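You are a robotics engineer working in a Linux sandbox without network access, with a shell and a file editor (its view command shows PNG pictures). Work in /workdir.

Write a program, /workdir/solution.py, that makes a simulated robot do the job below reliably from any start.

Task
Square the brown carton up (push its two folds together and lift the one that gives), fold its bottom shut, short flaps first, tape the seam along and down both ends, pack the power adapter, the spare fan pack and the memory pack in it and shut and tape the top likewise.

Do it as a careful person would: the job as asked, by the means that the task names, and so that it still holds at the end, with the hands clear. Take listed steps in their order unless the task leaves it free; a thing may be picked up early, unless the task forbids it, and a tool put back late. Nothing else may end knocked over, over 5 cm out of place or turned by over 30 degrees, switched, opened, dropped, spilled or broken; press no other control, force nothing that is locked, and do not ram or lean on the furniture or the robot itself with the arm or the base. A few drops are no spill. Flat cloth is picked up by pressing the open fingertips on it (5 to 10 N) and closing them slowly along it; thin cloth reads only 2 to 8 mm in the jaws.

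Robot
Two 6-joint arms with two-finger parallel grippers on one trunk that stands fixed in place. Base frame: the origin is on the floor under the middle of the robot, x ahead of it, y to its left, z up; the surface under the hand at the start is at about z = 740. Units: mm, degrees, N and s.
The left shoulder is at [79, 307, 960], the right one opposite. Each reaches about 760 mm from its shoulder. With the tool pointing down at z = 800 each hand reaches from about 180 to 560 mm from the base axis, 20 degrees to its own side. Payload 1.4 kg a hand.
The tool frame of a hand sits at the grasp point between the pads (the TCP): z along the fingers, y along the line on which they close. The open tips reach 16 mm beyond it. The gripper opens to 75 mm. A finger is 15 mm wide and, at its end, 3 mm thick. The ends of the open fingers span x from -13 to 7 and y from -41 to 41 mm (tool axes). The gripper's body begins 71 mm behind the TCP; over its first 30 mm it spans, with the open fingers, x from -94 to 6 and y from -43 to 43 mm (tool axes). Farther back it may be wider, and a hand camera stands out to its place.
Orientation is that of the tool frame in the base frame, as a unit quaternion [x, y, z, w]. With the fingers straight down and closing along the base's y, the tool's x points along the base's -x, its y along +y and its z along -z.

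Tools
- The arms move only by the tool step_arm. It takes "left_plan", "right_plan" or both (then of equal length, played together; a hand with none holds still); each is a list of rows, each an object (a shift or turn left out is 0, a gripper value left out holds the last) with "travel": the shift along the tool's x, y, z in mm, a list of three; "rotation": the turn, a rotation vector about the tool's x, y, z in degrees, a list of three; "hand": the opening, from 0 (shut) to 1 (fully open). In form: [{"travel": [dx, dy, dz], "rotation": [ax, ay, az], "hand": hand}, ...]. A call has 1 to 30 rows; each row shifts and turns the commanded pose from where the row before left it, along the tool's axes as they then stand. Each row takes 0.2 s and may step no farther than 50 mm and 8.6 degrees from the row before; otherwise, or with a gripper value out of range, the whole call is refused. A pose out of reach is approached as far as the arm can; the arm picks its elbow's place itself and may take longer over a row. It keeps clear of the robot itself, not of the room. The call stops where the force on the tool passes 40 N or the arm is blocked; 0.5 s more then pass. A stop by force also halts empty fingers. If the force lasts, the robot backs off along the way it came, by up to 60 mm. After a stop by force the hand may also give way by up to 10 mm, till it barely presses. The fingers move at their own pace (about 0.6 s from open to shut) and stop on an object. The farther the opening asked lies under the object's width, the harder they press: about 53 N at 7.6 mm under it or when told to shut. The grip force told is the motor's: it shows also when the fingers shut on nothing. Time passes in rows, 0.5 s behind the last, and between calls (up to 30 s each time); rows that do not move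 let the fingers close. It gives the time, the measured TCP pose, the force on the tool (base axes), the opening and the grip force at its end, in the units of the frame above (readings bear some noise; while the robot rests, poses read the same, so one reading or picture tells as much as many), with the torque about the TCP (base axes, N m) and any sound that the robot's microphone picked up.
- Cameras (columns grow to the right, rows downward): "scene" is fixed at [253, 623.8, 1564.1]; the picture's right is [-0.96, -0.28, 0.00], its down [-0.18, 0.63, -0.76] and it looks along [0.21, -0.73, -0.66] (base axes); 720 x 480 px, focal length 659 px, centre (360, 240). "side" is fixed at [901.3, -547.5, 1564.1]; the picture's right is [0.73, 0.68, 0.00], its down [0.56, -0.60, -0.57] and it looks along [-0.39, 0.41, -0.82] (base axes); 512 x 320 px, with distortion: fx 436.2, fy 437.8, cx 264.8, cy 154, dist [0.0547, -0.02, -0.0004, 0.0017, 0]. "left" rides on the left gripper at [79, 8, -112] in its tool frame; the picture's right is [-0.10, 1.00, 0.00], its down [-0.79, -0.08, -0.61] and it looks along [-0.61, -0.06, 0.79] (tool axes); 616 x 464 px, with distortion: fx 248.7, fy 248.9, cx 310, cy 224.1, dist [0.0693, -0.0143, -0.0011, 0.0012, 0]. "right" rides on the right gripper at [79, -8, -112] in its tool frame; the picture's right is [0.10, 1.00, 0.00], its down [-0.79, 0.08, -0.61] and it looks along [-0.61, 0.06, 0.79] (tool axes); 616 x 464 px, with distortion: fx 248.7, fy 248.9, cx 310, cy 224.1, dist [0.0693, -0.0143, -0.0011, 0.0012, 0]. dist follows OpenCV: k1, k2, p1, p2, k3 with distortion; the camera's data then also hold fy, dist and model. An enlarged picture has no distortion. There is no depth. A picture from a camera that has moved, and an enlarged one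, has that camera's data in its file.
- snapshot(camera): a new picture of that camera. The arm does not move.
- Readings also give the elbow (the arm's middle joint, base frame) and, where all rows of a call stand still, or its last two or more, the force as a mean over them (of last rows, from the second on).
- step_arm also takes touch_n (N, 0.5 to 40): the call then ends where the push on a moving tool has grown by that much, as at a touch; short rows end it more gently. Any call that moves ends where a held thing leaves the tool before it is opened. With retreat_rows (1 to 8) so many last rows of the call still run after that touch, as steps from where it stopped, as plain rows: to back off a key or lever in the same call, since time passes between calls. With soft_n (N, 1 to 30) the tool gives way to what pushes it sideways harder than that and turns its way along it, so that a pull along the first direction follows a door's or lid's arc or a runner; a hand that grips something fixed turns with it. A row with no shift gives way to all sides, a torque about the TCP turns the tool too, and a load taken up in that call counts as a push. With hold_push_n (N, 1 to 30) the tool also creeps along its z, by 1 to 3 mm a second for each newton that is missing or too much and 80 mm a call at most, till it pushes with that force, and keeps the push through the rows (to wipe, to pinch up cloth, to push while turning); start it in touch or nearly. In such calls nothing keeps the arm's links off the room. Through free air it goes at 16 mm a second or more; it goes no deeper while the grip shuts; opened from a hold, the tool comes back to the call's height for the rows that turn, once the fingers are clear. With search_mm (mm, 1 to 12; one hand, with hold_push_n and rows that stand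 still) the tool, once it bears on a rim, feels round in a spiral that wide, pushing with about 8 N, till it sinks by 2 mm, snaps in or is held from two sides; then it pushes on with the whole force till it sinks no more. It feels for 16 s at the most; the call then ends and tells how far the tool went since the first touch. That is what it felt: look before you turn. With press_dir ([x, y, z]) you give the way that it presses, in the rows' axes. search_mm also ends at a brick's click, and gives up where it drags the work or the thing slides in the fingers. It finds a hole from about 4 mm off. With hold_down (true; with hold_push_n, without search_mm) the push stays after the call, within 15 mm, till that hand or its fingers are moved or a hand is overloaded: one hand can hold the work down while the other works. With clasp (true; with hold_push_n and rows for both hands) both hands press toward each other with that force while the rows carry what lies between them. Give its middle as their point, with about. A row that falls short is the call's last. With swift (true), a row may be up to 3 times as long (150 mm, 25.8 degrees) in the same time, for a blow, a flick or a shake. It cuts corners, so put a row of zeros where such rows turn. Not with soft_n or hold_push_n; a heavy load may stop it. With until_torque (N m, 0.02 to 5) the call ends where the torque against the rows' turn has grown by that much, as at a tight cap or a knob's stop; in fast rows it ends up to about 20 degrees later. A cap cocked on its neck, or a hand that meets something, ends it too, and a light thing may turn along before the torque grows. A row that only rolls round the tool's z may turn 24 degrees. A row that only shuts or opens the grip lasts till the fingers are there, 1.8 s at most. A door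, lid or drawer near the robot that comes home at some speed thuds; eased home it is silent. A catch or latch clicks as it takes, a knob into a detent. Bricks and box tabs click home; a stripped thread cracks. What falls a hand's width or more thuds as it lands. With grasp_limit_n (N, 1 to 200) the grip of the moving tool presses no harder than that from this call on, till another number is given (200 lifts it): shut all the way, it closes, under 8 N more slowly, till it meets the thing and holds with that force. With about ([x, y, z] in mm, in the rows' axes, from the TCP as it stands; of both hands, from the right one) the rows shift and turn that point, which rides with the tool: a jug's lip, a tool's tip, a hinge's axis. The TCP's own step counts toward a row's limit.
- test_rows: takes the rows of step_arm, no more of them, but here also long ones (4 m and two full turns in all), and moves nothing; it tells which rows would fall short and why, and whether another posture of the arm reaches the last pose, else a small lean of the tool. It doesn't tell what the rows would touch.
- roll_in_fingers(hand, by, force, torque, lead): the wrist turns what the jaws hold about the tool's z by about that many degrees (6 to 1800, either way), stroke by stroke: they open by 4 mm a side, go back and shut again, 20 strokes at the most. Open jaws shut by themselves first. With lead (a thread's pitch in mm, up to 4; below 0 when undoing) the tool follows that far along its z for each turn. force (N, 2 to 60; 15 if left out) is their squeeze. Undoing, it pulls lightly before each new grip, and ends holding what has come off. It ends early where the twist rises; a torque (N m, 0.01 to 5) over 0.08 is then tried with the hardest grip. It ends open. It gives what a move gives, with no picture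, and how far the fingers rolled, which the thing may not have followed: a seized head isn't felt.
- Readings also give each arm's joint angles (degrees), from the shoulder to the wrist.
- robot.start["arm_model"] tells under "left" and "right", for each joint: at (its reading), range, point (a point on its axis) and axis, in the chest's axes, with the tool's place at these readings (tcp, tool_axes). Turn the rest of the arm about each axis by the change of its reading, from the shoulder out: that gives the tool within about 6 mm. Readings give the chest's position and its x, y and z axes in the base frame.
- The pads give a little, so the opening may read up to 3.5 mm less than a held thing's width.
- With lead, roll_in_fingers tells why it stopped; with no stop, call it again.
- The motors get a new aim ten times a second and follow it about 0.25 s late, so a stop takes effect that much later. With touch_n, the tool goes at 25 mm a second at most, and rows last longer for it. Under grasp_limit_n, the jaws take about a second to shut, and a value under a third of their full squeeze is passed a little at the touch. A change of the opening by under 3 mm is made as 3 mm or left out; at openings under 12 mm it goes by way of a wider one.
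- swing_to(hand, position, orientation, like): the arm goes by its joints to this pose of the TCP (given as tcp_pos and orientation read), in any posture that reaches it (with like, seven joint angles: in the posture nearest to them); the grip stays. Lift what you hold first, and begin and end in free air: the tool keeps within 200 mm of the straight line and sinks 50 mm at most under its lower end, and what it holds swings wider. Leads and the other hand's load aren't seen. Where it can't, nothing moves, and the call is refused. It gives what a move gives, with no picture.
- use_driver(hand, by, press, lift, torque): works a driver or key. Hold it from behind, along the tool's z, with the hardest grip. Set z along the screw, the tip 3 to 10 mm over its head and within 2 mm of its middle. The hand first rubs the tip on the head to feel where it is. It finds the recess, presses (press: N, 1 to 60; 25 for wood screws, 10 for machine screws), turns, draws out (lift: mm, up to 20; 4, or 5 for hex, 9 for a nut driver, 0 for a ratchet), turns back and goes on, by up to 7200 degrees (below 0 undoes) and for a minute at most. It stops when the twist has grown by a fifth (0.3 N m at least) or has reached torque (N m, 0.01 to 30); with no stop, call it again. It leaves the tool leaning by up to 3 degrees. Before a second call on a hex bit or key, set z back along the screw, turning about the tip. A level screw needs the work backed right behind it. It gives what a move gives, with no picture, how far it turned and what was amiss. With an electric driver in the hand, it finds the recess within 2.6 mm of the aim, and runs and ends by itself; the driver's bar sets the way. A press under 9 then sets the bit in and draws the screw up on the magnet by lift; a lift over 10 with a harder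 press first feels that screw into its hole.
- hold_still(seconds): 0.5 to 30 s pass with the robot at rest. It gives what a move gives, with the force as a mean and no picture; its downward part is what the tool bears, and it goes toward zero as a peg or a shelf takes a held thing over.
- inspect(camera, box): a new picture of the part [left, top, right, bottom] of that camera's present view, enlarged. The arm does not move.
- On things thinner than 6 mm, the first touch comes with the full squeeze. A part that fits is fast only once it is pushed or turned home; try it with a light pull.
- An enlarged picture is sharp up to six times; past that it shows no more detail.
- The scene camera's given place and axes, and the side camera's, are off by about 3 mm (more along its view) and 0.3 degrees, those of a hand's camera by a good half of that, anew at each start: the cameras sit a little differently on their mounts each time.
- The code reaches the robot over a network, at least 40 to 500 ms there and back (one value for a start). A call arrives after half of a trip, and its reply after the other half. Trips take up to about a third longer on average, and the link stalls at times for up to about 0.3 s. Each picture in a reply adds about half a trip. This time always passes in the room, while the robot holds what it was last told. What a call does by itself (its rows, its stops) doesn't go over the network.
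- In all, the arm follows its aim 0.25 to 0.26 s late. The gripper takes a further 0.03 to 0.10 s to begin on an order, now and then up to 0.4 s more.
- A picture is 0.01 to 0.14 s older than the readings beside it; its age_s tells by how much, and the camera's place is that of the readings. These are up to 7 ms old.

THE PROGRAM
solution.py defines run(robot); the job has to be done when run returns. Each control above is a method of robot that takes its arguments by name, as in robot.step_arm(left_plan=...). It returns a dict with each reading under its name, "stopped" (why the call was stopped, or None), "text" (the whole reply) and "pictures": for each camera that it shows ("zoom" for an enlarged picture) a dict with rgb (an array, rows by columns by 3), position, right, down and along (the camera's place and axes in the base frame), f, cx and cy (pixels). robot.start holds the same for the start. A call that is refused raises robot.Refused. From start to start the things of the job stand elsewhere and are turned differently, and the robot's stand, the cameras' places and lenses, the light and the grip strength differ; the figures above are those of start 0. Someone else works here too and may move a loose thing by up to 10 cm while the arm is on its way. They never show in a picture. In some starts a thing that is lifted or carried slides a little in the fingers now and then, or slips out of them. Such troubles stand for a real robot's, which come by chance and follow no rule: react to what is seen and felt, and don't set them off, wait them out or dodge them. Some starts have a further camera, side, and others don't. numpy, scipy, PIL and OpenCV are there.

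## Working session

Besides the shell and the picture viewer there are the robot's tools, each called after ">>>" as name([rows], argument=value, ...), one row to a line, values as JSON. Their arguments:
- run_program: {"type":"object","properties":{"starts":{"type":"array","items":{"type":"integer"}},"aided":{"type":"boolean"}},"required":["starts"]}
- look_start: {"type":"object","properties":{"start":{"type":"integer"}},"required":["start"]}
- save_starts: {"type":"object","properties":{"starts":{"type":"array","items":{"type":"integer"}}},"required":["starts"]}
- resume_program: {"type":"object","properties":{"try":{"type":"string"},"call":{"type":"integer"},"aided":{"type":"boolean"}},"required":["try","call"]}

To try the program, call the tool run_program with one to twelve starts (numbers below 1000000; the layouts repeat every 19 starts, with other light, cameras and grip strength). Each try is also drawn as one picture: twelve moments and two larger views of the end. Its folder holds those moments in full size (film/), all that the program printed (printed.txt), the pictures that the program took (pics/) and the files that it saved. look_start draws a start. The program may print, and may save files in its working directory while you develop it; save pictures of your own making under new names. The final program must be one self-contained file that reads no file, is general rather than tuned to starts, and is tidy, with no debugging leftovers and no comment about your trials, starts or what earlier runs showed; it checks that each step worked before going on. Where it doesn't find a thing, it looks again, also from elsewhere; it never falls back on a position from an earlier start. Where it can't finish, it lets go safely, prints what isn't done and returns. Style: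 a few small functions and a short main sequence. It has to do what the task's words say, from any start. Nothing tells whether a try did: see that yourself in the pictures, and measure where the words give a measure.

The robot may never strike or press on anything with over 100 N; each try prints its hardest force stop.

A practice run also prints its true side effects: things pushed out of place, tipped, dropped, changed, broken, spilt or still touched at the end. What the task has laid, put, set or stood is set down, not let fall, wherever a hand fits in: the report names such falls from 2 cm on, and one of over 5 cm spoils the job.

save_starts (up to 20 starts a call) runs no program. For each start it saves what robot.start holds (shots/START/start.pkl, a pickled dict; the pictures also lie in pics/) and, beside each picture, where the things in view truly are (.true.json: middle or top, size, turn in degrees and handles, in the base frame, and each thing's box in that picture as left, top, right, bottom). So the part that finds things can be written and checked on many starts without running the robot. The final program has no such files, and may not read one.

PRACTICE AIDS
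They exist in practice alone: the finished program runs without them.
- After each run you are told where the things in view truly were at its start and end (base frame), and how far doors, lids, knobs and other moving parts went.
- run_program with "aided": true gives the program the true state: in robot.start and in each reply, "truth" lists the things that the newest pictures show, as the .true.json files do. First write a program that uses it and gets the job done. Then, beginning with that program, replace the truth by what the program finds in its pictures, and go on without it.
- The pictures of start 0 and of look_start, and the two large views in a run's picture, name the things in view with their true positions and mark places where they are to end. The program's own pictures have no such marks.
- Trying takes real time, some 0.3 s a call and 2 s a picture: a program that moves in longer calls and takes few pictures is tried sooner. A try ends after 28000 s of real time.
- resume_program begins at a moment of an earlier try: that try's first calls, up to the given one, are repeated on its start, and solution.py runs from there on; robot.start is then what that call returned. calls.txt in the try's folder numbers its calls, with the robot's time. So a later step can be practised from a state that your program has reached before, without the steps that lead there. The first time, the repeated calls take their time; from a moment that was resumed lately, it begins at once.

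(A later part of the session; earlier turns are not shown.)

```bash
cd /workdir && cat src/h_pack.py src/i_tape.py
```

```text
# ---------------------------------------------------------------- carrying things, and packing

SLANTS = ((0, 0), (0, 10), (0, -10), (0.5, -16), (-0.5, 16), (0.6, -24), (-0.6, 24))
BERTHS = {'power adapter': (37, 0, 20), 'fan pack': (-29, 0, -20), 'memory pack': (-22, 26, -12)}


def room_at(arm, thing, T, more=(), width=None):
    """What the joints and the open hand have to spare at these poses by a thing, and above them. Below 0 it won't do."""
    q, above = arm.joints(T), arm.joints(raised(T, 60))
    (board, half), *boxes = arm.cell.obstacles(but=[thing])
    gap = arm.clearance(q, width or (55 if roll_of(thing.place) else 75), [(raised(board, -10), half), *boxes, *more])
    return np.minimum(np.minimum(joint_margin(q), joint_margin(above)) - 4, gap - 2)


def take(arm, thing, choose_hold, width, thickness, force, away=raised):
    """Grip a thing that lies on the board, by the hold that choose_hold() gives, and lift it a little."""
    approach(thing, width, lambda: {arm: away(thing.place @ choose_hold(), 60)})
    hold = choose_hold()
    T = thing.place @ hold
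    arm.move(away(T, 38), step=15)
    arm.move(T, step=8)
    arm.stay(8, 0, grasp_limit_n=force)
    if not -5 < arm.width - thickness < 4 + 25 * math.hypot(hold[0, 1], hold[2, 1]):
        arm.stay(4, width)
        arm.move(away(T, 60), step=12)
        raise Trouble(f'the {thing.name} is not gripped')
    arm.source = thing.place
    arm.carry(thing, hold)
    arm.move(raised(T, 15), step=6, turn=4)


def let_go(arm, width):
    T = arm.aim
    arm.held.expect(np.r_[4, 4, 1, 0.4, 0.4, 3], (arm.place @ inv(arm.hold), arm.held.values))
    arm.carry(None)
    arm.move(T, step=15, turn=5)
    arm.stay(5, width)


def put(arm, place, width, away=raised):
    """Lay what a hand holds on the board."""
    thing, T = arm.held, place @ arm.hold
    arm.move(raised(T, 15), step=15, turn=4)
    arm.move(raised(T, -1), step=5)
    let_go(arm, width)
    thing.place = lying_at(thing, *thing.place[:2, 3], heading(thing.place))
    arm.move(away(T, 60), step=15)


def put_back(arm):
    arm.go(raised(arm.source @ arm.hold, 60))
    put(arm, arm.source, min(arm.width + 30, 75))


def size_of(pack, roll=0):
    return np.abs(rot(X, roll) @ (2 * pack.skin().max(0)))


def roll_of(place):
    """0 for a pack that lies flat, 90 for one that stands on its side."""
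    return 90 * round(angle(place[2, 1], place[2, 2]) / 90)


def pack_holds(pack, leans=(42, 45), slants=((0, 0),), roll=0):
    """Holds across a pack, with the fingers leaning along it. For more reach they may be tilted across it and swung aside."""
    length, width, height = size_of(pack, roll)
    deep = 24 if roll else height
    return np.array([pose(R=rot(X, -roll)) @ pose((0, 0, max((width / 2 + 14) * abs(sin(tilt * deep)) - 3, 0)), rot(Z, end + swing) @ rot(X, tilt * deep))
                     @ pose((length / 2 - 28 if swing else 40 - length / 2, 0, height / 2 - deep + 5 + 16 * cos(a)), aim((-sin(a), 0, -cos(a)), X))
                     for tilt, swing in slants for a in leans for end in (0, 180)])


def shifting_holds(arm, pack):
    """The plainest holds by which a hand can take a pack where it lies."""
    holds = pack_holds(pack, (8, 16, 0, 24, -8, 32, -16, 40, -24, 46), SLANTS, roll_of(pack.place))
    room = room_at(arm, pack, pack.place @ holds)
    return holds[room > np.clip(room.max() - 2, -3, 0)][:16]


def best_hold(arm, pack, holds, *places):
    """The first of the holds that leaves most to spare at all these places."""
    room = np.min([room_at(arm, pack, place @ holds) for place in places], 0) if len(holds) else [-1]
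    if max(room) < -3:
        raise Trouble(f'the {pack.name} lies where it cannot be gripped')
    return holds[np.argmax(np.minimum(room, 6))]


def packable(pack, place):
    """Whether the left hand can take a pack from there as it must go into the carton."""
    carton = box_around(station(pack.cell), CORNERS * (120, 90, 121))
    return roll_of(place) == 0 and room_at(pack.cell.left, pack, place @ pack_holds(pack), [carton]).max() > 3


def in_the_way(pack, places):
    """How far a pack at these places would reach in where the carton is to be opened, or to be stood and turned over."""
    cell, carton = pack.cell, pack.cell.carton
    zones = [box_around(station(cell), block((-135, -115, -400), (135, 150, 0)))]
    if carton.lies:
        zones.append(box_around(under(carton), block((-125, -330, -200), (125, 165, 200))))
    rim = np.vstack([pack.skin(), pack.skin() * (0, 1, 1)])
    return -np.min([box_gap(apply(places, rim), zone).min(-1) for zone in zones], 0)


def room_round(thing, places):
    """How far a thing at these places would be from the other things and from the board's edge."""
    corners = apply(places, np.vstack([thing.skin() * (a, 1, 1) for a in (1, 0.4, 0)]))
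    gaps = np.min([box_gap(corners, box).min(-1) for box in thing.cell.obstacles(but=[thing])[1:]], 0)
    return np.where(thing.cell.on_board(corners, -12).all(-1), gaps, -1)


def parking(arm, pack, holds):
    """The best free place to which a hand can shift a pack by one of these holds, to be packed from there; or None."""
    cell, here = pack.cell, pack.place
    x, y, turn = (a.ravel() for a in np.meshgrid(np.arange(-150, 151, 25), np.arange(60, 411, 25), np.arange(-90, 91, 15)))
    places = lying_at(pack, x + cell.board.place[0, 3], y + cell.board.place[1, 3], heading(here) + turn)
    gaps, spare = room_round(pack, places), joint_margin(cell.left.joints(places[:, None] @ pack_holds(pack))).max(1)
    cost = np.linalg.norm(places[:, :2, 3] - here[:2, 3], axis=1) + np.abs(turn) + 6 * np.maximum(45 - gaps, 0)
    cost += 6 * np.maximum(45 - spare, 0) + 30 * np.maximum(in_the_way(pack, places) + 12, 0) * (arm is cell.left)
    allowed = (gaps > 15) & (joint_margin(arm.joints(places[:, None] @ holds)) > 8).any(1)
    best = [k for k in sorted(np.flatnonzero(allowed), key=cost.__getitem__)[:150] if room_at(arm, pack, places[k] @ holds).max() > 3]
    return places[min(best, key=lambda k: cost[k] + 250 * (not packable(pack, places[k])))] if best else None


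def park(pack):
    """Shift a pack to a better place, if a hand can, and look where it lies then. One on its side is let go aslant, to sink down flat."""
    cell, roll = pack.cell, roll_of(pack.place)
    width, flat = size_of(pack, roll)[1], lying_at(pack, 0, 0)
    for arm, tilt in itertools.product((cell.left, cell.right), (roll - 48, roll + 48) if roll else (0,)):
        if arm is cell.right:
            rest(cell.left)
        holds, aslant = shifting_holds(arm, pack), inv(flat) @ lying_at(pack, 0, 0, 0, rot(X, tilt))
        place = parking(arm, pack, aslant @ holds)
        if place is not None:
            take(arm, pack, lambda: best_hold(arm, pack, holds, pack.place, place @ aslant), width + 25, width, 18)
            arm.move(raised(pack.place @ arm.hold, 48), step=20)
            arm.go(raised(place @ aslant @ arm.hold, 48))
            put(arm, place @ aslant, width + 25, backed if roll else raised)
            break
    rest(cell.right)
    find(cell.left, pack, 280)


def make_room(cell):
    """Shift the packs that lie in the carton's way, or so that they could not be packed from there."""
    for pack in cell.packs * 3:
        if pack.fallen:
            find(cell.left, pack, 280)
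        if in_the_way(pack, pack.place) > 0 or not packable(pack, pack.place):
            park(pack)
    if max(in_the_way(pack, pack.place) for pack in cell.packs) > 25:
        raise Trouble("a pack lies in the carton's way")


def stow(cell, pack):
    """Lay a pack in the open carton, well away from the left flap. The hand goes in aslant, with its camera."""
    arm, carton = cell.left, cell.carton
    (length, width, height), (side, floor, tilt) = size_of(pack), BERTHS[pack.name]
    take(arm, pack, lambda: best_hold(arm, pack, pack_holds(pack), pack.place), width + 25, width, 18)
    berth = pose((length / 2 - 101, side, floor - 41 + (height * cos(tilt) + width * abs(sin(tilt))) / 2), rot(X, tilt))
    inside = berth @ pack_holds(pack, [45])[0]
    way = [pose((x, y, z), inside[:3, :3]) for x, y, z in ((40, side / 2, 165), (-25, side / 2, 142), (-59, side / 2, 110), (-59, side, floor + 15))]
    arm.move(raised(arm.aim, 40), step=15)
    approach(carton, None, lambda: {arm: carton.place @ way[0]})
    arm.move(*[carton.place @ T for T in way[1:]], step=12)
    arm.move(carton.place @ inside, step=6)
    let_go(arm, width + 12)
    arm.move(*[carton.place @ T for T in way[::-1]], step=12)


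def lies_inside(pack):
    """Whether a look down into the carton shows the pack's colour there, and not just card in the shade."""
    cell = pack.cell
    spots = np.stack(np.meshgrid(np.arange(-106, 107, 4), np.arange(-72, 73, 4), -15), -1)[:, :, 0]
    for aside in (0, 0.25, -0.25):
        view = find(cell.left, cell.carton, 330, cell.carton.place[:3, :3] @ (-abs(aside), aside, -1), 2 * SURE)
        cell.single_out(view, pack)
        pixels = view.project(apply(cell.carton.place, spots))
        colours = sample(view.rgb, pixels).reshape(-1, 3)
        unlike_card = np.ptp(np.log((colours + 8) / (commonest(colours) + 8)), axis=1) > 0.2
        area = 16 * (unlike_card & (sample(pack.colours(view)[1] * view.inside, pixels).ravel() > 0.3)).sum()
        log('INSIDE', pack.name, round(area / np.prod(size_of(pack)[:2]), 2))
        if area > 0.2 * np.prod(size_of(pack)[:2]):
            return True
    return False


def pack_in(cell, name):
    pack, = (pack for pack in cell.packs if pack.name == name)
    for _ in range(4):
        if box_gap(pack.place[:3, 3], cell.carton.box()) < 10 and lies_inside(pack):
            cell.packs.remove(pack)
            return
        recentre(cell)
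        find(cell.left, pack, 280)
        for _ in range(3):
            if not packable(pack, pack.place):
                park(pack)
        stow(cell, pack)
    raise Trouble(f'the {name} does not end up in the carton')


# ---------------------------------------------------------------- taping

def gun_holds(leans, side):
    return np.array([tip_at((-50, -17.5, -14), aim((sin(a), 0, -cos(a)), side * X)) for a in leans])


WORKING_HOLD = gun_holds([18], 1)
TURNING_HOLDS = np.vstack([gun_holds((25, 15, 33, 40), -1), gun_holds((18, 5, 30), 1)])
ROLLS = np.arange(0, 360, 10)
LAYING_TILTS = [rot(Y, min(21 * sin(roll), 0)) @ rot(X, roll) for roll in (0, -12, 12, -25, 25, -40, 40, -55, -90, -100, 180)]


def rolled_holds(rolls):
    """Holds all round the gun's handle."""
    holds = np.vstack([gun_holds(range(-50, 61, 10), side) for side in (1, -1)])
    return np.vstack([pose((0, -17.5, 0), rot(X, roll)) @ pose((-8, 17.5, 6)) @ holds for roll in rolls])


def laying(cell, holds):
    """Which of these holds, the earlier the better, can lay the gun on the board with its hub most nearly upward, and where."""
    arm, gun, home = cell.right, cell.gun, cell.gun_home
    x, y, turn = (a.ravel() for a in np.meshgrid((-100, -60, -20), (0, 50, 100), range(-180, 180, 20)))
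    for tilt in LAYING_TILTS:
        places = lying_at(gun, home[0, 3] + x, home[1, 3] + y, heading(home) + turn, tilt)
        T = places[:, None] @ holds
        room = np.minimum(joint_margin(arm.joints(np.array([T, backed(T, 60)]))).min(0) - 4, room_round(gun, places)[:, None] - 15)
        if (room > 0).any():
            room[room > 0] = np.minimum(room[room > 0], room_at(arm, gun, T[room > 0], cell.obstacles()[:1], 58))
        if (room > 0).any():
            score = np.minimum(room, 10) - 1000 * (room <= 0) - (np.abs(turn) + 2 * x - y)[:, None] / 20 - np.arange(len(holds)) / 5
            k, best = np.unravel_index(score.argmax(), score.shape)
            return best, places[k]
    raise Trouble('the tape gun lies where it cannot be gripped')


def right_gun(cell):
    """Take the fallen gun by its handle and roll it toward its proper side. Let go aslant, it sinks down on that side.

    The jaws may meet the handle askew: they turn it till its nearest faces lie between them."""
    arm, gun, grips, seats = cell.right, cell.gun, rolled_holds(ROLLS), rolled_holds(90 * np.round(ROLLS / 90))
    ground = box_around(np.eye(4), block((0, -2000, 0), (2000, 2000, apply(gun.place, np.vstack(gun.parts()))[:, 2].min() - 3)))
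    T = gun.place @ grips
    room = np.minimum(room_at(arm, gun, T, [ground, box_around(gun.place, gun.parts()[0])], 58), joint_margin(arm.joints(backed(T, 60))) - 4)
    order = np.argsort(rows_between(grips, seats, 100, 4) - np.minimum(room, 10))
    order = order[room[order] > np.clip(room.max() - 5, -4, 2)][:150]
    best, place = laying(cell, seats[order])
    take(arm, gun, lambda: grips[order[best]], 58, 23, 200, backed)
    arm.carry(gun, seats[order[best]])
    arm.move(raised(arm.aim, 45), step=12)
    arm.go(raised(place @ arm.hold, 50))
    put(arm, place, 70, backed)
    gun.fall(place)


def shift_gun(cell, place):
    """Lay the gun in another place, or as far toward it as the wrist can turn it at one go, or else wherever the hand can."""
    arm, gun = cell.right, cell.gun
    for share in (1, 0.7, 0.4):
        goal = between(gun.place, place, share)
        if np.minimum(room_at(arm, gun, gun.place @ TURNING_HOLDS), room_at(arm, gun, goal @ TURNING_HOLDS)).max() > 2:
            take(arm, gun, lambda: best_hold(arm, gun, TURNING_HOLDS, gun.place, goal), 55, 23, 200)
            put(arm, goal, 55)
            return
    right_gun(cell)


def handy_place(cell):
    """The nearest place for the gun from which the right hand can take it in the hold for taping."""
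    arm, gun, here = cell.right, cell.gun, cell.gun.place
    x, y, turn = (a.ravel() for a in np.meshgrid(np.arange(-120, 31, 15), np.arange(-40, 61, 20), np.arange(0, 91, 6)))
    places = flat_pose(here[0, 3] + x, here[1, 3] + y, here[2, 3], heading(here) + turn)
    skin = apply(places, gun.skin())
    gaps = np.min([box_gap(skin, box).min(-1) for box in cell.obstacles(but=[gun])[1:]], 0)
    room = np.minimum(room_at(arm, gun, places @ WORKING_HOLD[0]), np.max([room_at(arm, gun, places @ hold) for hold in TURNING_HOLDS], 0))
    cost = np.hypot(x, y) + turn + 15 * np.maximum(10 - room, 0) + 5 * np.maximum(60 - gaps, 0) + 500 * ~cell.on_board(places[:, :3, 3], 70)
    return places[cost.argmin()]


def take_gun(cell):
    arm, gun = cell.right, cell.gun
    if gun.fallen:
        return_gun(cell)
    find(arm, gun, 300)
    if cell.gun_home is None:
        cell.gun_home = gun.place
    if room_at(arm, gun, gun.place @ WORKING_HOLD).max() < 2:
        shift_gun(cell, handy_place(cell))
        find(arm, gun, 300)
    take(arm, gun, lambda: best_hold(arm, gun, WORKING_HOLD, gun.place), 55, 23, 200)
    arm.move(raised(arm.aim, 45), step=12)


def roller_at(arm, point, nose, force=(0, 0, 0)):
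    """The aim with which the gun's roller pushes at a point of the carton's frame, with the gun's nose down by an angle."""
    C, R = arm.cell.carton.place, rot(Z, 180) @ rot(Y, nose) @ rot(X, 90)
    return arm.pushing(C @ pose(point - R @ ROLLER, R) @ arm.hold, C[:3, :3] @ force, apply(inv(arm.hold), ROLLER))


def hold_long_flaps(cell):
    """The left fingers straddle the seam near its end and press both long flaps shut. The gun waits by the other end."""
    arm, R = cell.left, aim((-1, 0, -1.2), -Z)
    approach(cell.carton, 72, lambda: {arm: at(arm, R, (70, 0, 145)), cell.right: roller_at(cell.right, (-170, 0, 27 if cell.carton.floored else 5), 96)})
    if not check_hold(cell.right):
        cell.gun.fallen = True
        raise Trouble('the tape gun has slid in the jaws')
    arm.move(at(arm, R, (68, 0, 95)), at(arm, R, (68, 0, 70), (0, 0, -4)), step=10)
    arm.move(*[at(arm, R, (68, 0, 52), (0, 0, -5))] * 3, step=6, width=42)
    arm.hold_down(16)
    if apply(inv(cell.carton.place), arm.tip)[2] > 59:
        raise Trouble('the long flaps do not shut')


def flattest_nose(arm):
    """The gun goes down the left end as nearly level as the robot's pole lets the wrist behind it."""
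    for nose in range(24, 37, 2):
        middles, radii = arm.balls(arm.joints(roller_at(arm, (133, 0, 30), nose)))
        if (box_gap(middles, box_around(np.eye(4), POLE)) - radii).min() > 12:
            break
    return nose


def lay_tape(cell):
    """Roll the tape up the right end, along the seam and down the left end, and cut it there.

    Once the tape sticks, the gun cannot leave before the cut, so it goes on after a stop."""
    left, right, aside = cell.left, cell.right, 0.0
    low, flat = -3 if cell.carton.floored else -18, flattest_nose(right)

    def roll(*legs):
        nonlocal aside
        for x, z, nose, push, press in legs:
            try:
                right.move(roller_at(right, (x, aside, z), nose, (push, 0, -press)), step=5, turn=3)
            except Trouble:
                if right.held is None:
                    raise
            off = apply(inv(cell.carton.place) @ right.place @ inv(right.hold), ROLLER)[1]
            aside = np.clip(aside - 0.6 * off, -12, 12)
    roll((-150, low, 96, 0, 0), (-136, low, 96, 0, 0), (-123, low, 96, 4, 0), (-123, 18, 96, 5, 0), (-123, 43, 96, 5, 0), (-125, 50, 96, 0, 0),
         (-122, 66, 88, 0, 0), (-104, 66, 80, 0, 0), (-102, 58, 76, 0, 5), (-80, 58, 71, 1, 8), (-55, 58, 66, 1, 8))
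    R = aim((-0.62, 0.7, -0.35), -Z)
    left.lift_off(at(left, aim((-1, 0, -1.2), -Z), (100, -20, 90)))
    left.move(at(left, R, (80, -90, 90)), width=0)
    left.move(at(left, R, (68, -58, 70)), at(left, R, (68, -56, 47), (0, 0, -4)), step=10)
    left.hold_down(12)
    roll(*[(x, 58, 60 - x / 10, 1.5, 8) for x in (-25, 5, 35, 65, 95)], (108, 58, 46, 1, 4), (135, 44, 43, 0, 0), (133, 30, 38, 0, 0), (133, 30, flat, 0, 0),
         (122, 30, flat, -4, 0), (122, 10, flat, -4, 0), *[(123, low - 3, nose, -3.5, 0) for nose in (flat, 42, 60)], (160, low, 58, 0, 0))
    left.lift_off(at(left, R, (75, -110, 100)))


def tape_shows(arm):
    """Whether the tape stands out from the card on this hand's half of the seam and down that end."""
    carton, end, shown = arm.cell.carton, SIDE[arm.name], np.zeros(2, bool)
    spots = np.array([[(end * x, 0, 47.5) for x in (10, 50, 90)], [(end * 113.5, 0, z) for z in (35, 27, 19)]])
    for aside in (0, 0.8, -0.8):
        view = find(arm, carton, 310, carton.place[:3, :3] @ (-1.5 * end, aside, -1), 3 * SURE, (80 * end, 0, 20))
        pixels = np.array([view.project(apply(carton.place, spots + y * Y)) for y in (-42, -9, 9, 42)])
        tints = np.log(sample(view.rgb, pixels) + 8)
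        contrast = np.linalg.norm(tints[1] + tints[2] - tints[0] - tints[3], axis=-1) / 2 * sample(view.inside, pixels).min(0)
        log('TAPE', arm.name, ints(100 * contrast.ravel()))
        shown |= np.median(contrast, 1) > 0.13
        if shown.all():
            break
    rest(arm)
    return shown.all() and min(carton.values[3:5]) > 80


def tape(cell):
    left, right, carton = cell.left, cell.right, cell.carton
    for _ in range(3):
        if min(carton.values[3:5]) > 80 and tape_shows(right) and tape_shows(left):
            return
        recentre(cell)
        rest(left)
        take_gun(cell)
        hold_long_flaps(cell)
        expect_flaps(carton, (90, 90, 90, 90))
        lay_tape(cell)
        rest(left)
        right.move(roller_at(right, (170, 0, 110), 60), step=15, turn=4)
        put_back(right)
    raise Trouble('the tape does not hold')


def return_gun(cell):
    gun = cell.gun
    for _ in range(7):
        find(cell.right, gun, 300)
        if gun.fallen:
            find(cell.right, gun, 300, (0.7, 0.4, -1))
        if gun.place[2, 2] < 0.98 or not cell.on_board(gun.place[:3, 3], 70):
            right_gun(cell)
        elif gun.offset(cell.gun_home, gun.values) > 25:
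            shift_gun(cell, cell.gun_home)
        else:
            gun.fallen = False
            return
    raise Trouble('the tape gun is not back in its place')
```

```bash
cd /workdir && cat src/z_dbg.py dev/x2.py dev/t14.py; cat rep.sh log.sh pics.sh ed.py
```

```text
# ================================================================ DEBUG (not in the final program)
import sys, builtins, glob, pickle, traceback, time
from PIL import Image
np.set_printoptions(precision=1, suppress=True, linewidth=220)
_log = open('log.txt', 'w')
def log(*a):
    builtins.print(*a, file=_log, flush=True)
def print(*a):
    builtins.print(*a); log('PRINT', *a)
NAMES = {'fan pack': 'spare fan pack', 'power adapter': 'power adapter', 'memory pack': 'memory pack', 'tape gun': 'red tape gun', 'board': 'grey work board'}
class Counted:
    def __init__(self, robot, n=0):
        self._r, self.n, self.start, self.Refused = robot, n, robot.start, robot.Refused
    def __getattr__(self, k):
        f = getattr(self._r, k)
        def call(**a):
            self.n += 1
            r = f(**a)
            x = [l for l in r['text'].split('\n') if l and not l.startswith(('time', 'left_', 'right_', 'chest', 'left j', 'right j', 'taken', 'stops so', 'truth', 'picture', 'scene', 'left:', 'right:'))]
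            if x and k == 'step_arm': log('      [%d]' % self.n, ' / '.join(x)[:200])
            return r
        return call
def ints(v): return ','.join('?' if x != x else str(int(round(x))) for x in v)
def truth(cell):
    return {t['name'].replace('brown carton ', ''): t for t in cell.last.get('truth') or []}
def carton_truth(cell):
    T = truth(cell)
    if 'brown carton' not in T: return None
    Zs = [unit(T[k]['axis']) for k in ('left wall', 'right wall', 'back wall') if k in T]
    Xs = [s * unit(T[k]['axis']) for k, s in (('back bottom flap', -1), ('front bottom flap', 1), ('back top flap', 1), ('front top flap', -1)) if k in T]
    ws = [T[k]['now'] for k in ('left wall', 'right wall') if k in T] + [180 - T[k]['now'] for k in ('back wall',) if k in T]
    if not Zs or not Xs: return None
    R = aim(Zs[0], Xs[0]); w = np.mean(ws)
    C = pose(np.array(T['brown carton']['centre']) - 76.7 * R[:, 1] * sin(w) - 75 * R[:, 0] * cos(w), R)
    fl = [T.get(f'{a} {b} flap', {}).get('now', np.nan) for b in ('bottom', 'top') for a in ('left', 'right', 'front', 'back')]
    if R[2, 2] < -0.5:
        return C @ pose(R=rot(X, 180)), np.array([w - 90] + [fl[k] for k in (4, 5, 7, 6, 0, 1, 3, 2)])
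    return C, np.array([90 - w] + fl)
def against_truth(thing):
    cell = thing.cell
    if thing.place is None: return 'unknown'
    if thing is cell.carton:
        t = carton_truth(cell)
        if t is None: return f'at {thing.place[:3, 3]} {thing.values.round()}'
        return f'err {ints(nudge_between(t[0], thing.place)[[0, 1, 2, 5]])} T {ints(t[1][:5])} E {ints(thing.values[:5])}'
    t = truth(cell).get(NAMES[thing.name])
    if t is None: return f'at {thing.place[:3, 3]} y{heading(thing.place):.0f}'
    extra = f" tilt {np.degrees(np.arccos(thing.place[2, 2])):.0f}/{t.get('tilt', 0)} h {ints(apply(thing.place, (-93.5, -18, 0.5)) - t['handles'][0])} g{len(thing.guesses)}" if thing is cell.gun and thing.fallen else ''
    return f"err {ints(thing.place[:3, 3] - t['centre'])} {(heading(thing.place) - t['yaw'] + 45) % 90 - 45:.1f}" + extra
_pics = [0]
def overlay(v, things, text=''):
    im = (v.rgb * (0.6 + 0.4 * v.inside[..., None])).astype(np.uint8).copy()
    for t in things:
        if t.place is None: continue
        parts = [apply(inv(v.place) @ t.place, p) for p in t.parts()]
        e, s, n = outline(v, parts, t.outlined, 5)
        for p in outline_pixels(v, parts, e, s): cv2.circle(im, (int(round(p[0])), int(round(p[1]))), 1, (255, 0, 255), -1)
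    cv2.putText(im, text, (5, im.shape[0] - 8), 0, 0.7, (255, 255, 0), 2)
    return im
def state_of(cell):
    items = {i.name: i for i in [cell.left, cell.right, cell.scene, cell.board, cell.carton, cell.gun] + cell.packs}
    plain = lambda o: {k: v for k, v in o.__dict__.items() if k not in ('cell', 'colours', 'held', 'shape', 'yaws', 'robot', 'arms', 'left', 'right', 'scene', 'board', 'carton', 'gun', 'packs', 'belief')}
    d = dict(items={k: plain(v) for k, v in items.items()}, cell=plain(cell), cov=cell.belief.covariance, spans={k.name: v for k, v in cell.belief.spans.items()},
             held={a.name: a.held and a.held.name for a in cell.arms.values()}, n=cell.robot.n)
    d['cell']['last'] = {k: v for k, v in cell.last.items() if k != 'pictures'}
    return d
def restore(cell, d):
    items = {i.name: i for i in [cell.left, cell.right, cell.scene, cell.board, cell.carton, cell.gun] + cell.packs}
    for k, v in d['items'].items(): items[k].__dict__.update(v)
    cell.__dict__.update(d['cell']); cell.belief.covariance = d['cov']; cell.belief.spans = {items[k]: v for k, v in d['spans'].items()}
    for k, v in d['held'].items(): cell.arms[k].held = v and items[v]
    cell.robot.n = d['n']; cell.packs = [p for p in cell.packs if p.name in d['items']]
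def checkpoint(cell, name):
    pickle.dump(state_of(cell), open(f'cp_{name}.pkl', 'wb')); log('CHECKPOINT', name, cell.robot.n, 't', cell.last['time'])
def begin(robot):
    cell = Cell(Counted(robot)); cell.stage = None
    if robot.start['time'] > 0:
        for f in sorted(glob.glob('/workdir/runs/*/cp_*.pkl'), reverse=True):
            d = pickle.load(open(f, 'rb')); l = d['cell']['last']
            if abs(l['time'] - robot.start['time']) < 3 and all(np.allclose(l[k], robot.start[k], atol=1.5) for k in ('left_tcp_pos', 'right_tcp_pos')):
                restore(cell, d); cell.stage = f.split('cp_')[1][:-4]; log('RESUMED', f); break
        else: raise SystemExit('no checkpoint')
    return cell
def steps(cell, *pairs):
    names = [n for n, _ in pairs]
    try:
        for n, f in pairs[names.index(cell.stage) + 1 if cell.stage else 0:]:
            VERBOSE[0] = n != 'surveyed'; f(cell); checkpoint(cell, n)
    except Exception: log(''.join(l for l in traceback.format_exc().splitlines(True) if l.strip(' ~^\n')))
_see, _update, _prepared = Cell.see, Belief.update, Cell.prepared
def prepared(self, eye, picture):
    v = _prepared(self, eye, picture); v.picture = picture
    return v
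def update(self, view, thing, fit):
    view.fit = fit; _update(self, view, thing, fit)
def see(self, view, thing, *a, **k):
    view.fit = None; before = pickle.dumps(dict(state=state_of(self), picture=view.picture, thing=thing.name, eye=view.eye.name, args=a, options=k))
    ok = _see(self, view, thing, *a, **k); _pics[0] += 1
    log(f'see{_pics[0]} {view.eye.name} {thing.name}', f'{view.fit.share:.2f}/{view.fit.count} d{ok:.1f} {against_truth(thing)}' if ok < 1e9 else 'NO')
    Image.fromarray(overlay(view, [thing], f'{_pics[0]} {thing.name} {ok:.1f}')).save(f's{_pics[0]:03d}.jpg', quality=88)
    if ok > 1e9 or KEEP: open(f's{_pics[0]:03d}.pkl', 'wb').write(before)
    return ok
KEEP = True
Cell.see, Belief.update, Cell.prepared = see, update, prepared
def shot(cell, camera='scene', point=None, half=250):
    r = cell.robot.snapshot(camera=camera); p = r['pictures'][camera]
    if point is not None:
        v = View(cell.scene, p); u, w = v.project(np.array(point, float)); H, W = p['rgb'].shape[:2]
        a = min(half * p['f'] / np.linalg.norm(np.array(point) - p['position']), W / 2); b = a * H / W
        u, w = np.clip(u, a, W - a), np.clip(w, b, H - b)
        p = cell.robot.inspect(camera=camera, box=[int(u - a), int(w - b), int(u + a), int(w + b)])['pictures']['zoom']
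    _pics[0] += 1; Image.fromarray(p['rgb']).save(f's{_pics[0]:03d}.jpg', quality=88); log(f'   shot{_pics[0]}')
VERBOSE = [False]
_play = Cell.play
def play(self, paths, widths, **options):
    try:
        return _play(self, paths, widths, **options)
    finally:
        watch(self, sys._getframe(1).f_code.co_name)
        if VERBOSE[0] and sys._getframe(1).f_code.co_name != 'go':
            t = carton_truth(self); C = t[0] if t else self.carton.place
            o = ''
            for a in paths:
                p = apply(inv(C) @ a.place @ inv(a.hold), ROLLER) if a.held is self.gun else apply(inv(C), a.tip)
                o += f' {a.name[0]} {ints(p)} F{ints(C[:3, :3].T @ a.force)}' + (f' w{a.width:.0f}' if a.width > 1 else '')
            log(f'[{self.robot.n}]' + o, '|', '' if t is None else f'{ints(C[:3, 3])} y{heading(C):.0f} t{np.degrees(np.arccos(min(1, np.abs(C[2, :3]).max()))):.0f} ' + ints(t[1][:5]))
Cell.play = play
_was = {}
def watch(cell, how):
    for name, t in truth(cell).items():
        if name in NAMES.values() or name == 'brown carton':
            p, held = np.array(t['centre']), any(a.held and NAMES.get(a.held.name, 'brown carton') == name for a in cell.arms.values())
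            if name in _was and not held and not _was[name][1] and np.linalg.norm(p - _was[name][0]) > 20 and (name != 'brown carton' or how == 'go' == _was[name][2] ):
                log('MOVED', name, ints(_was[name][0]), '->', ints(p), 'in', how, 'call', _was[name][3], cell.robot.n)
            _was[name] = p, held, how, cell.robot.n
    for a in cell.arms.values():
        if a.held: _was.pop(NAMES.get(a.held.name, 'brown carton'), None)
_check_hold = check_hold
def check_hold(arm):
    h = arm.hold; r = _check_hold(arm); d = h @ inv(arm.hold); log('HOLD', arm.held.name, ints(d[:3, 3]), ints(rotvec(d[:3, :3]))); return r
_Trouble_init = Trouble.__init__
def _ti(self, *a):
    _Trouble_init(self, *a); log('TROUBLE', a[0][:110], '<', ' '.join(f.name for f in traceback.extract_stack()[::-1][1:9] if f.name not in ('play', 'move', 'attempt', 'run', '<lambda>'))[:90])
Trouble.__init__ = _ti

def doing(cell, step, *a):
    if not attempt(cell, step, *a): raise RuntimeError('gave up')
    log('STATE', against_truth(cell.carton))
LABELS = 'surveyed room standing shut taped turned pack1 pack2 packed shut2 taped2'.split()
def run(robot):
    steps(begin(robot), *[(n, lambda c, s=s: doing(c, *s[1:])) for n, s in zip(LABELS, STEPS)], ('home', lambda c: doing(c, return_gun)), ('end', withdraw))
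"""t14.py [layouts]: whole job on the ideal robot; least joint margin, clearance and most easing per function"""
import sys; args=sys.argv[1:]; sys.argv=['x']
exec(open('/workdir/dev/t9.py').read().split('_parking=parking')[0])
tape_shows=lambda a:True; check_hold=lambda a:True
Arm.lift_off=lambda s,*p:(setattr(s,'pressing',False),s.move(*p))
_rows,_eased=Arm.aims,Arm.eased; low={}
FN=('lay_tape','hold_long_flaps','tip_over','recentre','stand_up','fold_short','crease_left_flap','fold_long','fold_long_flaps','push_folds')
def where():
    st=[f.name for f in traceback.extract_stack()]; n=[x for x in st if x in FN]
    return n[-1][:9]+'2'*('stand_up' in n and 'turn_over' in st) if n else None,'go' in st
def note(k,i,v): a=low.setdefault(k,[99,99,99]); a[i]=min(a[i],int(v))
def rows(self,path):
    n,go=where()
    if n and not go and not (self.held is self.cell.carton):
        note(n+self.name[0].upper(),0,joint_margin(path).min())
        note(n+self.name[0].upper(),1,self.clearance(path,boxes=self.cell.obstacles(but=[self.cell.carton,self.cell.gun])[n=='push_fold':]).min())
    return _rows(self,path)
def eased(self,T,*a,**k):
    E=_eased(self,T,*a,**k); n,_=where()
    if n: note(n+self.name[0].upper(),2,-np.linalg.norm(nudge_between(T,E)[3:]))
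    return E
Arm.aims,Arm.eased=rows,eased
import os
exec(os.environ.get('VAR',''))
LIM=int(os.environ.get('LIM',6))
def report(): r=' '.join(f'{k}{v}'.replace(' ','') for k,v in low.items() if v[0]<6 or v[1]<LIM or v[2]<-18); low.clear(); return r
_park=park
def park(p):
    r=_park(p); p.cell.parks+=p.name[0]+('' if p.cell.carton.lies else "'") if r else '-'; return r
def one(s):
    c=ideal_cell(s); c.parks=''
    try:
        for name,f,*a in STEPS: f(c,*a)
        return_gun(c); return f'{s} OK {c.robot.rows} {c.parks} '+report()
    except Trouble as e: return f'{s} {e} {[(f.name,f.lineno) for f in traceback.extract_tb(e.__traceback__)[1:5]]} '+report()
if __name__=='__main__':
    import multiprocessing as mp
    with mp.Pool(2) as p:
        for r in p.imap(one,list(map(int,args)) if args else range(19)): print(r)
#!/bin/bash
# rep.sh [run]: short report of all tries of a run
cd /workdir; r=${1:-$(ls runs | tail -1 | cut -d_ -f1)}
for d in runs/${r}_start*; do echo "== ${d#runs/} $(grep CHECKPOINT $d/log.txt | tail -1) | $(grep STATE $d/log.txt | tail -1)"
grep -E "TROUBLE|MOVED|Error|CHECKPOINT" $d/log.txt | awk '/CHECKPOINT/{c=$2;next}{print "   after " c ": " $0}' | cut -c1-190 | uniq -c | head -${N:-5}; done
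#!/bin/bash
# log.sh [start]: log of the newest try (of that start)
cd /workdir; cat $(ls -d runs/*start${1:-*} | tail -1)/log.txt
#!/bin/bash
# pics.sh start cols scale n1 n2 ...: montage of pictures of the newest try of that start
cd /workdir; d=$(ls -d runs/*start$1 | tail -1); c=$2; s=$3; shift 3; f=""
for n in "$@"; do f="$f $d/s$(printf %03d $n).jpg"; done
python3 tools_view.py v/a.png $c $s $f
def sub(f, a, b):
    f = '/workdir/src/' + f if '/' not in f else f
    s = open(f).read(); assert s.count(a) == 1, (f, a[:60], s.count(a)); open(f, 'w').write(s.replace(a, b))
def func(f, name, text, indent=''):
    """Replace a whole def."""
    import re
    f = '/workdir/src/' + f
    L = open(f).read().split('\n')
    i = [k for k, l in enumerate(L) if l.startswith(f'{indent}def {name}(')]; assert len(i) == 1, (name, i); i = i[0]
    j = i + 1
    while j < len(L) and (L[j] == '' or L[j].startswith(indent + ' ')): j += 1
    while L[j - 1] == '': j -= 1
    L[i:j] = text.strip('\n').split('\n') if text.strip() else []
    open(f, 'w').write(re.sub(r'\n{4,}', '\n\n\n', '\n'.join(L)))
```

```bash
cd /workdir && ls runs | tail -16; awk '/CHECKPOINT standing/{p=1} /CHECKPOINT shut /{p=0} p' runs/092_start100/log.txt | cut -c1-150; echo ======; awk '/CHECKPOINT packed/{p=1} /CHECKPOINT shut2 /{p=0} p' runs/091_start73/log.txt | cut -c1-150
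```

```text
090_start74
090_start75
091_start47
091_start73
091_start74
091_start75
091_start76
091_start77
092_start100
092_start101
092_start102
092_start103
092_start104
092_start105
092_start106
092_start111
CHECKPOINT standing 153 t 318.4
see59 scene carton 0.96/72 d6.1 at [ 429.5 -111.5  868.5] [ 7.  1.  1.  1.  1. -2. -0.  1.  0.]
see60 right carton 0.99/104 d3.7 at [ 429.6 -111.6  868.5] [ 7.  0. -0.  1.  1. -2. -0.  1.  0.]
see61 scene carton 0.99/123 d3.3 at [ 430.1 -111.1  868.4] [ 6.  0. -0.  3.  1. -2. -0.  1.  0.]
see62 right carton 0.98/198 d2.0 at [ 429.9 -111.4  868.5] [ 7.  0. -0.  1.  0. -1. -0.  1.  1.]
[160] r 134,14,107 F0,0,1 | 
[161] r 79,18,58 F3,0,5 | 
[162] r 107,15,155 F1,2,-1 | 
see63 scene carton 0.96/125 d3.7 at [ 449.3 -130.9  868.4] [ 3. 21. -0.  1.  1. -1. -1.  0.  1.]
see64 right carton 0.97/177 d2.5 at [ 450.  -134.2  868.5] [ 2. 18.  2. -1. -0. -1.  0.  1.  0.]
see65 scene carton 0.98/126 d3.1 at [ 449.9 -133.8  868.5] [ 2. 18.  1. -1. -0. -1. -0.  1.  0.]
see66 right carton 0.97/191 d2.0 at [ 449.7 -133.2  868.3] [ 2. 18.  1. -1. -0. -1. -0.  1.  0.]
[168] r 142,21,100 F0,3,-1 w74 | 
[169] r 98,23,27 F0,-2,5 w74 | 
[170] r 97,22,6 F0,0,2 w74 | 
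[171] r 94,23,-1 F1,3,2 w43 | 
      [172] stopped in row 8 (right hand): the held thing left the tool; the commanded pose is now the measured one
[173] r 108,22,-3 F-1,-3,3 w10 | 
[174] r 95,23,7 F0,2,0 w75 | 
[175] r 102,22,151 F0,1,-2 w75 | 
see67 scene carton 0.98/131 d3.5 at [ 450.7 -132.2  868.3] [ 1. 92.  0. -1. -0. -1. -0.  1.  0.]
see68 right carton 0.98/191 d2.3 at [ 450.6 -131.4  868.3] [ 1. 95.  0. -2. -0. -1. -0.  1.  0.]
see69 scene carton 0.98/116 d3.2 at [ 450.7 -131.7  868.2] [ 1. 95.  0. -2. -0. -1. -0.  1.  0.]
see70 right carton 0.94/228 d1.5 at [ 450.8 -131.9  868.4] [ 1. 95. -0. -2. -0. -1. -0.  1. -0.]
[181] r -131,15,109 F2,3,-2 | 
[182] r -62,15,43 F0,1,2 | 
[183] r -104,14,157 F3,3,-3 | 
see71 scene carton 0.98/122 d3.7 at [ 450.  -130.9  868.4] [ 1. 95. 42. -2.  1. -1. -0.  1. -0.]
see72 right carton 0.95/222 d1.5 at [ 450.2 -131.5  868.7] [ 1. 98. 43. -2. -0. -1. -0.  1. -0.]
see73 left carton 0.98/160 d2.0 at [ 449.  -134.5  868.4] [ 1. 97. 44. -2. -1. -0. -0.  1. -0.]
see74 scene carton 0.98/121 d3.1 at [ 449.8 -131.1  868.4] [ 1. 97. 44. -2. -1. -0. -0.  1. -0.]
see75 right carton 0.97/196 d1.5 at [ 450.3 -131.8  868.4] [ 1. 97. 44. -2. -1. -1. -0.  1. -0.]
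[191] r -96,-21,113 F-1,1,0 | 
[192] r -56,-17,36 F-3,-2,4 | 
[194] l 56,99,128 F0,0,2 | 
[196] l 57,20,49 F0,0,8 | 
[197] r -55,34,46 F-1,-1,10 | 
[198] l 98,42,155 F-1,0,0 | 
[200] l 53,-98,129 F0,0,0 | 
[202] l 56,-19,49 F0,0,8 | 
[203] l 97,-40,155 F0,-1,0 | 
[204] r -59,49,145 F0,0,-1 | 
see76 scene carton 0.97/101 d3.4 at [ 450.7 -131.8  868.4] [ 0. 90. 85. 53. 50. -0. -0.  1. -0.]
see77 right carton 0.99/141 d1.5 at [ 450.7 -132.3  868.4] [ 0. 90. 85. 54. 49. -1. -0.  1. -0.]
STATE at [ 450.7 -132.3  868.4] [ 0. 90. 85. 54. 49. -1. -0.  1. -0.]
======
CHECKPOINT packed 451 t 963.4
see128 scene carton 1.00/88 d7.5 err 1,3,1,0 T -2,0,0,1,? E -2,0,0,2,0
see129 right carton 0.99/83 d3.8 err -1,2,1,0 T -2,0,0,1,? E -2,1,0,2,-1
see130 scene carton 0.99/154 d2.4 err 1,4,1,0 T -2,0,0,1,0 E -2,1,0,2,1
see131 right carton 0.99/142 d2.6 err 1,4,1,0 T -2,0,0,1,0 E -2,0,0,2,1
[458] r 134,14,109 F-1,-1,0 | 489,-81,795 y133 t0 -2,0,0,1,0
[459] r 66,12,47 F2,1,4 | 489,-81,795 y133 t0 -2,88,0,1,0
[460] r 106,13,156 F-1,-1,-1 | 489,-81,795 y133 t0 -2,44,0,1,0
see132 scene carton 0.99/140 d2.5 err 1,4,1,0 T -2,44,0,1,0 E -2,30,0,2,1
see133 right carton 0.96/144 d2.4 err 1,4,1,0 T -2,44,0,1,0 E -2,31,0,0,1
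see134 scene carton 1.00/176 d2.2 err 2,4,1,0 T -2,44,0,1,0 E -2,31,1,0,1
see135 right carton 0.72/97 d3.5 err 1,3,1,0 T -2,44,0,1,0 E -2,31,1,0,1
[466] r 127,23,104 F-1,-2,0 w75 | 489,-81,795 y133 t0 -2,44,0,1,0
[467] r 100,22,30 F1,-3,5 w75 | 489,-81,795 y133 t0 -2,108,0,1,0
[468] r 100,22,7 F1,-1,3 w75 | 489,-81,795 y133 t0 -2,128,0,1,0
[469] r 90,23,1 F1,3,2 w44 | 487,-79,795 y133 t0 -2,137,0,1,0
[470] r 110,23,-2 F-2,-1,1 w10 | 491,-84,795 y132 t0 -2,172,0,1,0
[471] r 100,24,9 F-1,1,0 w75 | 491,-84,795 y132 t0 -2,127,0,1,0
[472] r 105,23,153 F0,-1,0 w75 | 491,-84,795 y132 t0 -2,92,0,1,0
see136 scene carton 0.99/159 d2.4 err 1,4,1,1 T -2,92,0,1,0 E -2,92,1,-1,1
see137 right carton 0.74/107 d3.0 err 1,3,0,0 T -2,92,0,1,0 E -2,92,1,0,1
see138 scene carton 0.99/140 d2.2 err 2,4,0,0 T -2,92,0,1,0 E -2,92,1,-1,1
see139 right carton 0.73/140 d1.8 err 3,3,0,0 T -2,92,0,1,0 E -2,92,1,0,1
[478] r -130,14,108 F1,3,-1 | 491,-84,795 y132 t0 -2,92,0,1,0
[479] r -62,15,44 F-1,0,3 | 490,-84,795 y132 t0 -2,92,92,1,0
[480] r -104,11,153 F0,2,-1 | 490,-84,795 y132 t0 -2,92,46,1,0
see140 scene carton 1.00/151 d2.4 err 3,4,0,0 T -2,92,46,1,0 E -2,92,42,-1,1
see141 right carton 0.73/148 d1.3 err 4,2,0,0 T -2,92,46,1,0 E -2,92,42,-1,1
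see142 left carton 0.89/137 d1.7 err 1,3,0,0 T -2,92,46,1,0 E -2,92,47,-1,0
see143 scene carton 1.00/134 d2.3 err 2,4,0,0 T -2,92,46,1,0 E -2,92,47,-1,0
see144 right carton 0.98/186 d1.8 err 3,4,0,0 T -2,92,46,1,0 E -2,92,47,-1,0
[488] r -91,-25,111 F3,5,0 | 490,-84,795 y132 t0 -2,92,46,1,0
[489] r -56,-19,40 F-2,-3,6 | 490,-84,795 y132 t0 -2,92,98,1,-1
[491] l 49,85,125 F1,0,0 | 490,-83,795 y132 t0 -2,92,98,1,-1
[493] l 54,6,49 F1,1,8 | 491,-83,795 y132 t0 -2,92,98,90,-1
[494] r -53,32,49 F0,-1,9 | 491,-83,795 y132 t0 -2,92,90,90,-1
[495] l 96,29,150 F0,0,0 | 491,-83,795 y132 t0 -2,92,90,90,-1
[497] l 59,-110,123 F1,1,1 | 491,-83,795 y132 t0 -2,92,90,90,-1
[499] l 55,-31,49 F1,0,8 | 491,-83,795 y132 t0 -2,92,90,90,90
[500] l 98,-54,151 F-3,0,0 | 491,-83,795 y132 t0 -2,92,90,90,48
[501] r -59,48,145 F0,0,-1 | 491,-83,795 y132 t0 -2,92,89,53,48
see145 scene carton 1.00/129 d2.1 err 2,3,0,1 T -2,92,89,53,48 E -2,90,85,53,48
see146 right carton 0.94/234 d0.9 err 2,4,0,0 T -2,92,89,53,48 E -2,90,85,53,50
STATE err 2,4,0,0 T -2,92,89,53,48 E -2,90,85,53,50
```

```bash
cd /workdir && cat dev/t9.py | head -70; cat dev/t35.py; cat dev/t32.py | head -40
```

```text
exec(open('/workdir/dev/fake.py').read())
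log=lambda *a:0; ints=lambda v:''; tape_shows=lambda a:0; lies_inside=lambda p:True
import traceback,sys
Arm.pushing=lambda s,T,f,p=None:T
_take=take
def take(arm,thing,ch,width,thickness,force,*m):
    arm.cell.robot.thick=thickness
    try: _take(arm,thing,ch,width,thickness,force,*m)
    finally: pass
_sa=Ideal.step_arm
def sa(s,**k):
    r=_sa(s,**k)
    for h in SIDE:
        if 'grasp_limit_n' in k and k.get(h+'_plan') and s.w[h]==0: s.w[h]=getattr(s,'thick',3); s.thick=3
    return s.reply()
Ideal.step_arm=sa
_parking=parking
_park=park
def park(p):
    T=_parking(p.cell.left,p); a='L'
    if T is None: T=_parking(p.cell.right,p); a='R'
    print(a,' ',p.name[:3],'way' if in_the_way(p,p.place)>0 else 'reach',*p.place[:2,3].round().astype(int),round(heading(p.place)),'->',*(['NONE'] if T is None else [*T[:2,3].round().astype(int),round(heading(T))]),end=';'); return _park(p)
for s in (map(int,sys.argv[1:]) if sys.argv[1:] else range(19)):
    c=ideal_cell(s); t0=time.time()
    try:
        survey(c); make_room(c); rest(c.left)
        print(' |',end='')
        c.carton.place=station(c); c.carton.place[2,3]=UPRIGHT; c.carton.values=np.r_[0,np.zeros(4),np.full(4,90.)]
        pack_all(c); print(' OK',s)
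    except Trouble as e: print(s,e,[(f.name,f.lineno) for f in traceback.extract_tb(e.__traceback__)[1:5]])
"""how well a look_over view tells the long flaps' state"""
import sys; args=sys.argv[1:]; sys.argv=['x']
exec(open('/workdir/dev/replay.py').read().split("if __name__")[0])
import re
ST=((0,0,0,0),(92,42,0,0),(92,85,50,0),(92,85,0,50),(92,85,50,50),(90,90,90,90))
def one(f):
    d=load(f); st=d['state']
    if d['thing']!='carton' or d['eye']!='left' or len(d['args'])<2: return
    c=Cell(Counted(type('R',(),dict(start=st['cell']['last'],Refused=None)))); restore(c,st); C=c.carton
    if C.lies or c.left.held: return
    v=c.prepared(c.left,d['picture']); dirn=unit(C.place[:3,3]-v.place[:3,3])
    if dirn@unit((0.5,-0.6,-1))<0.96 or np.linalg.norm(C.place[:3,3]-v.place[:3,3])<345: return
    t=carton_truth(c)
    c.single_out(v,C); C.expect(np.r_[10,10,0.7,0.6,0.6,5,3,np.full(4,10.0),np.full(4,2.0)],(C.place,C.values))
    fits=[c.belief.fit(v,C,C.place,np.r_[C.values[0],s,C.values[5:]]) for s in ST]
    return f'{f[14:-4]} B {ints(C.values[1:5])} T {ints(t[1][1:5]) if t else ""} | '+' '.join(f'{x.share**3*x.count:.0f}' for x in fits)
if __name__=='__main__':
    import multiprocessing as mp
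    with mp.Pool(2) as p:
        for r in p.imap(one,sorted(sum([glob.glob(f'/workdir/runs/{a}*/s[0-9][0-9][0-9].pkl') for a in args],[])),8):
            if r: print(r,flush=True)
import sys; sys.argv=['x']
exec(open('/workdir/dev/replay.py').read().split("if __name__")[0])
def cell_of(f):
    d=load(f); st=d['state']; c=Cell(Counted(type('R',(),dict(start=st['cell']['last'],Refused=None)))); restore(c,st); return c
def names(arm):
    n=['finger']*26+['body']*8+['cam']*8+['body']*4+['body','stalk']
    return n+['wrist5']*2+['wrist4']*3+['fore']*5
def near(c,TL,TR,show=3):
    a,ra=arm_balls('left',c.left.joints(TL),0); b,rb=arm_balls('right',c.right.joints(TR),22)
    D=cdist(a,b)-ra[:,None]-rb; n=names(0); out={}
    for k in np.argsort(D,axis=None)[:400]:
        i,j=np.unravel_index(k,D.shape); out.setdefault((n[i],n[j]),D[i,j])
    return ' '.join(f'{l}/{r}:{d:.0f}' for (l,r),d in list(out.items())[:show])
if __name__=='__main__':
  for f in sorted(glob.glob('/workdir/runs/091*')+glob.glob('/workdir/runs/090*')+glob.glob('/workdir/runs/089*')):
    import re
    L=open(f+'/log.txt').read()
    for m in list(re.finditer(r'see(\d+) right tape gun[^\n]*\nHOLD tape gun',L)):
        c=cell_of(f'{f}/s{int(m[1]):03d}.pkl'); R=aim((-0.62,0.67,-0.41),-Z); TL=at(c.left,R,(47,-59,50)); fl=flattest_nose(c.right)
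        print(f[-11:],int(c.carton.floored),ints(c.carton.place[:2,3]),round(heading(c.carton.place)),'flat',fl,'|',near(c,TL,roller_at(c.right,(138,2,46),36)),'|',near(c,TL,roller_at(c.right,(133,0,30),fl)), 'MEET' if 'meet the other' in L[m.end():m.end()+4000] else '')
```

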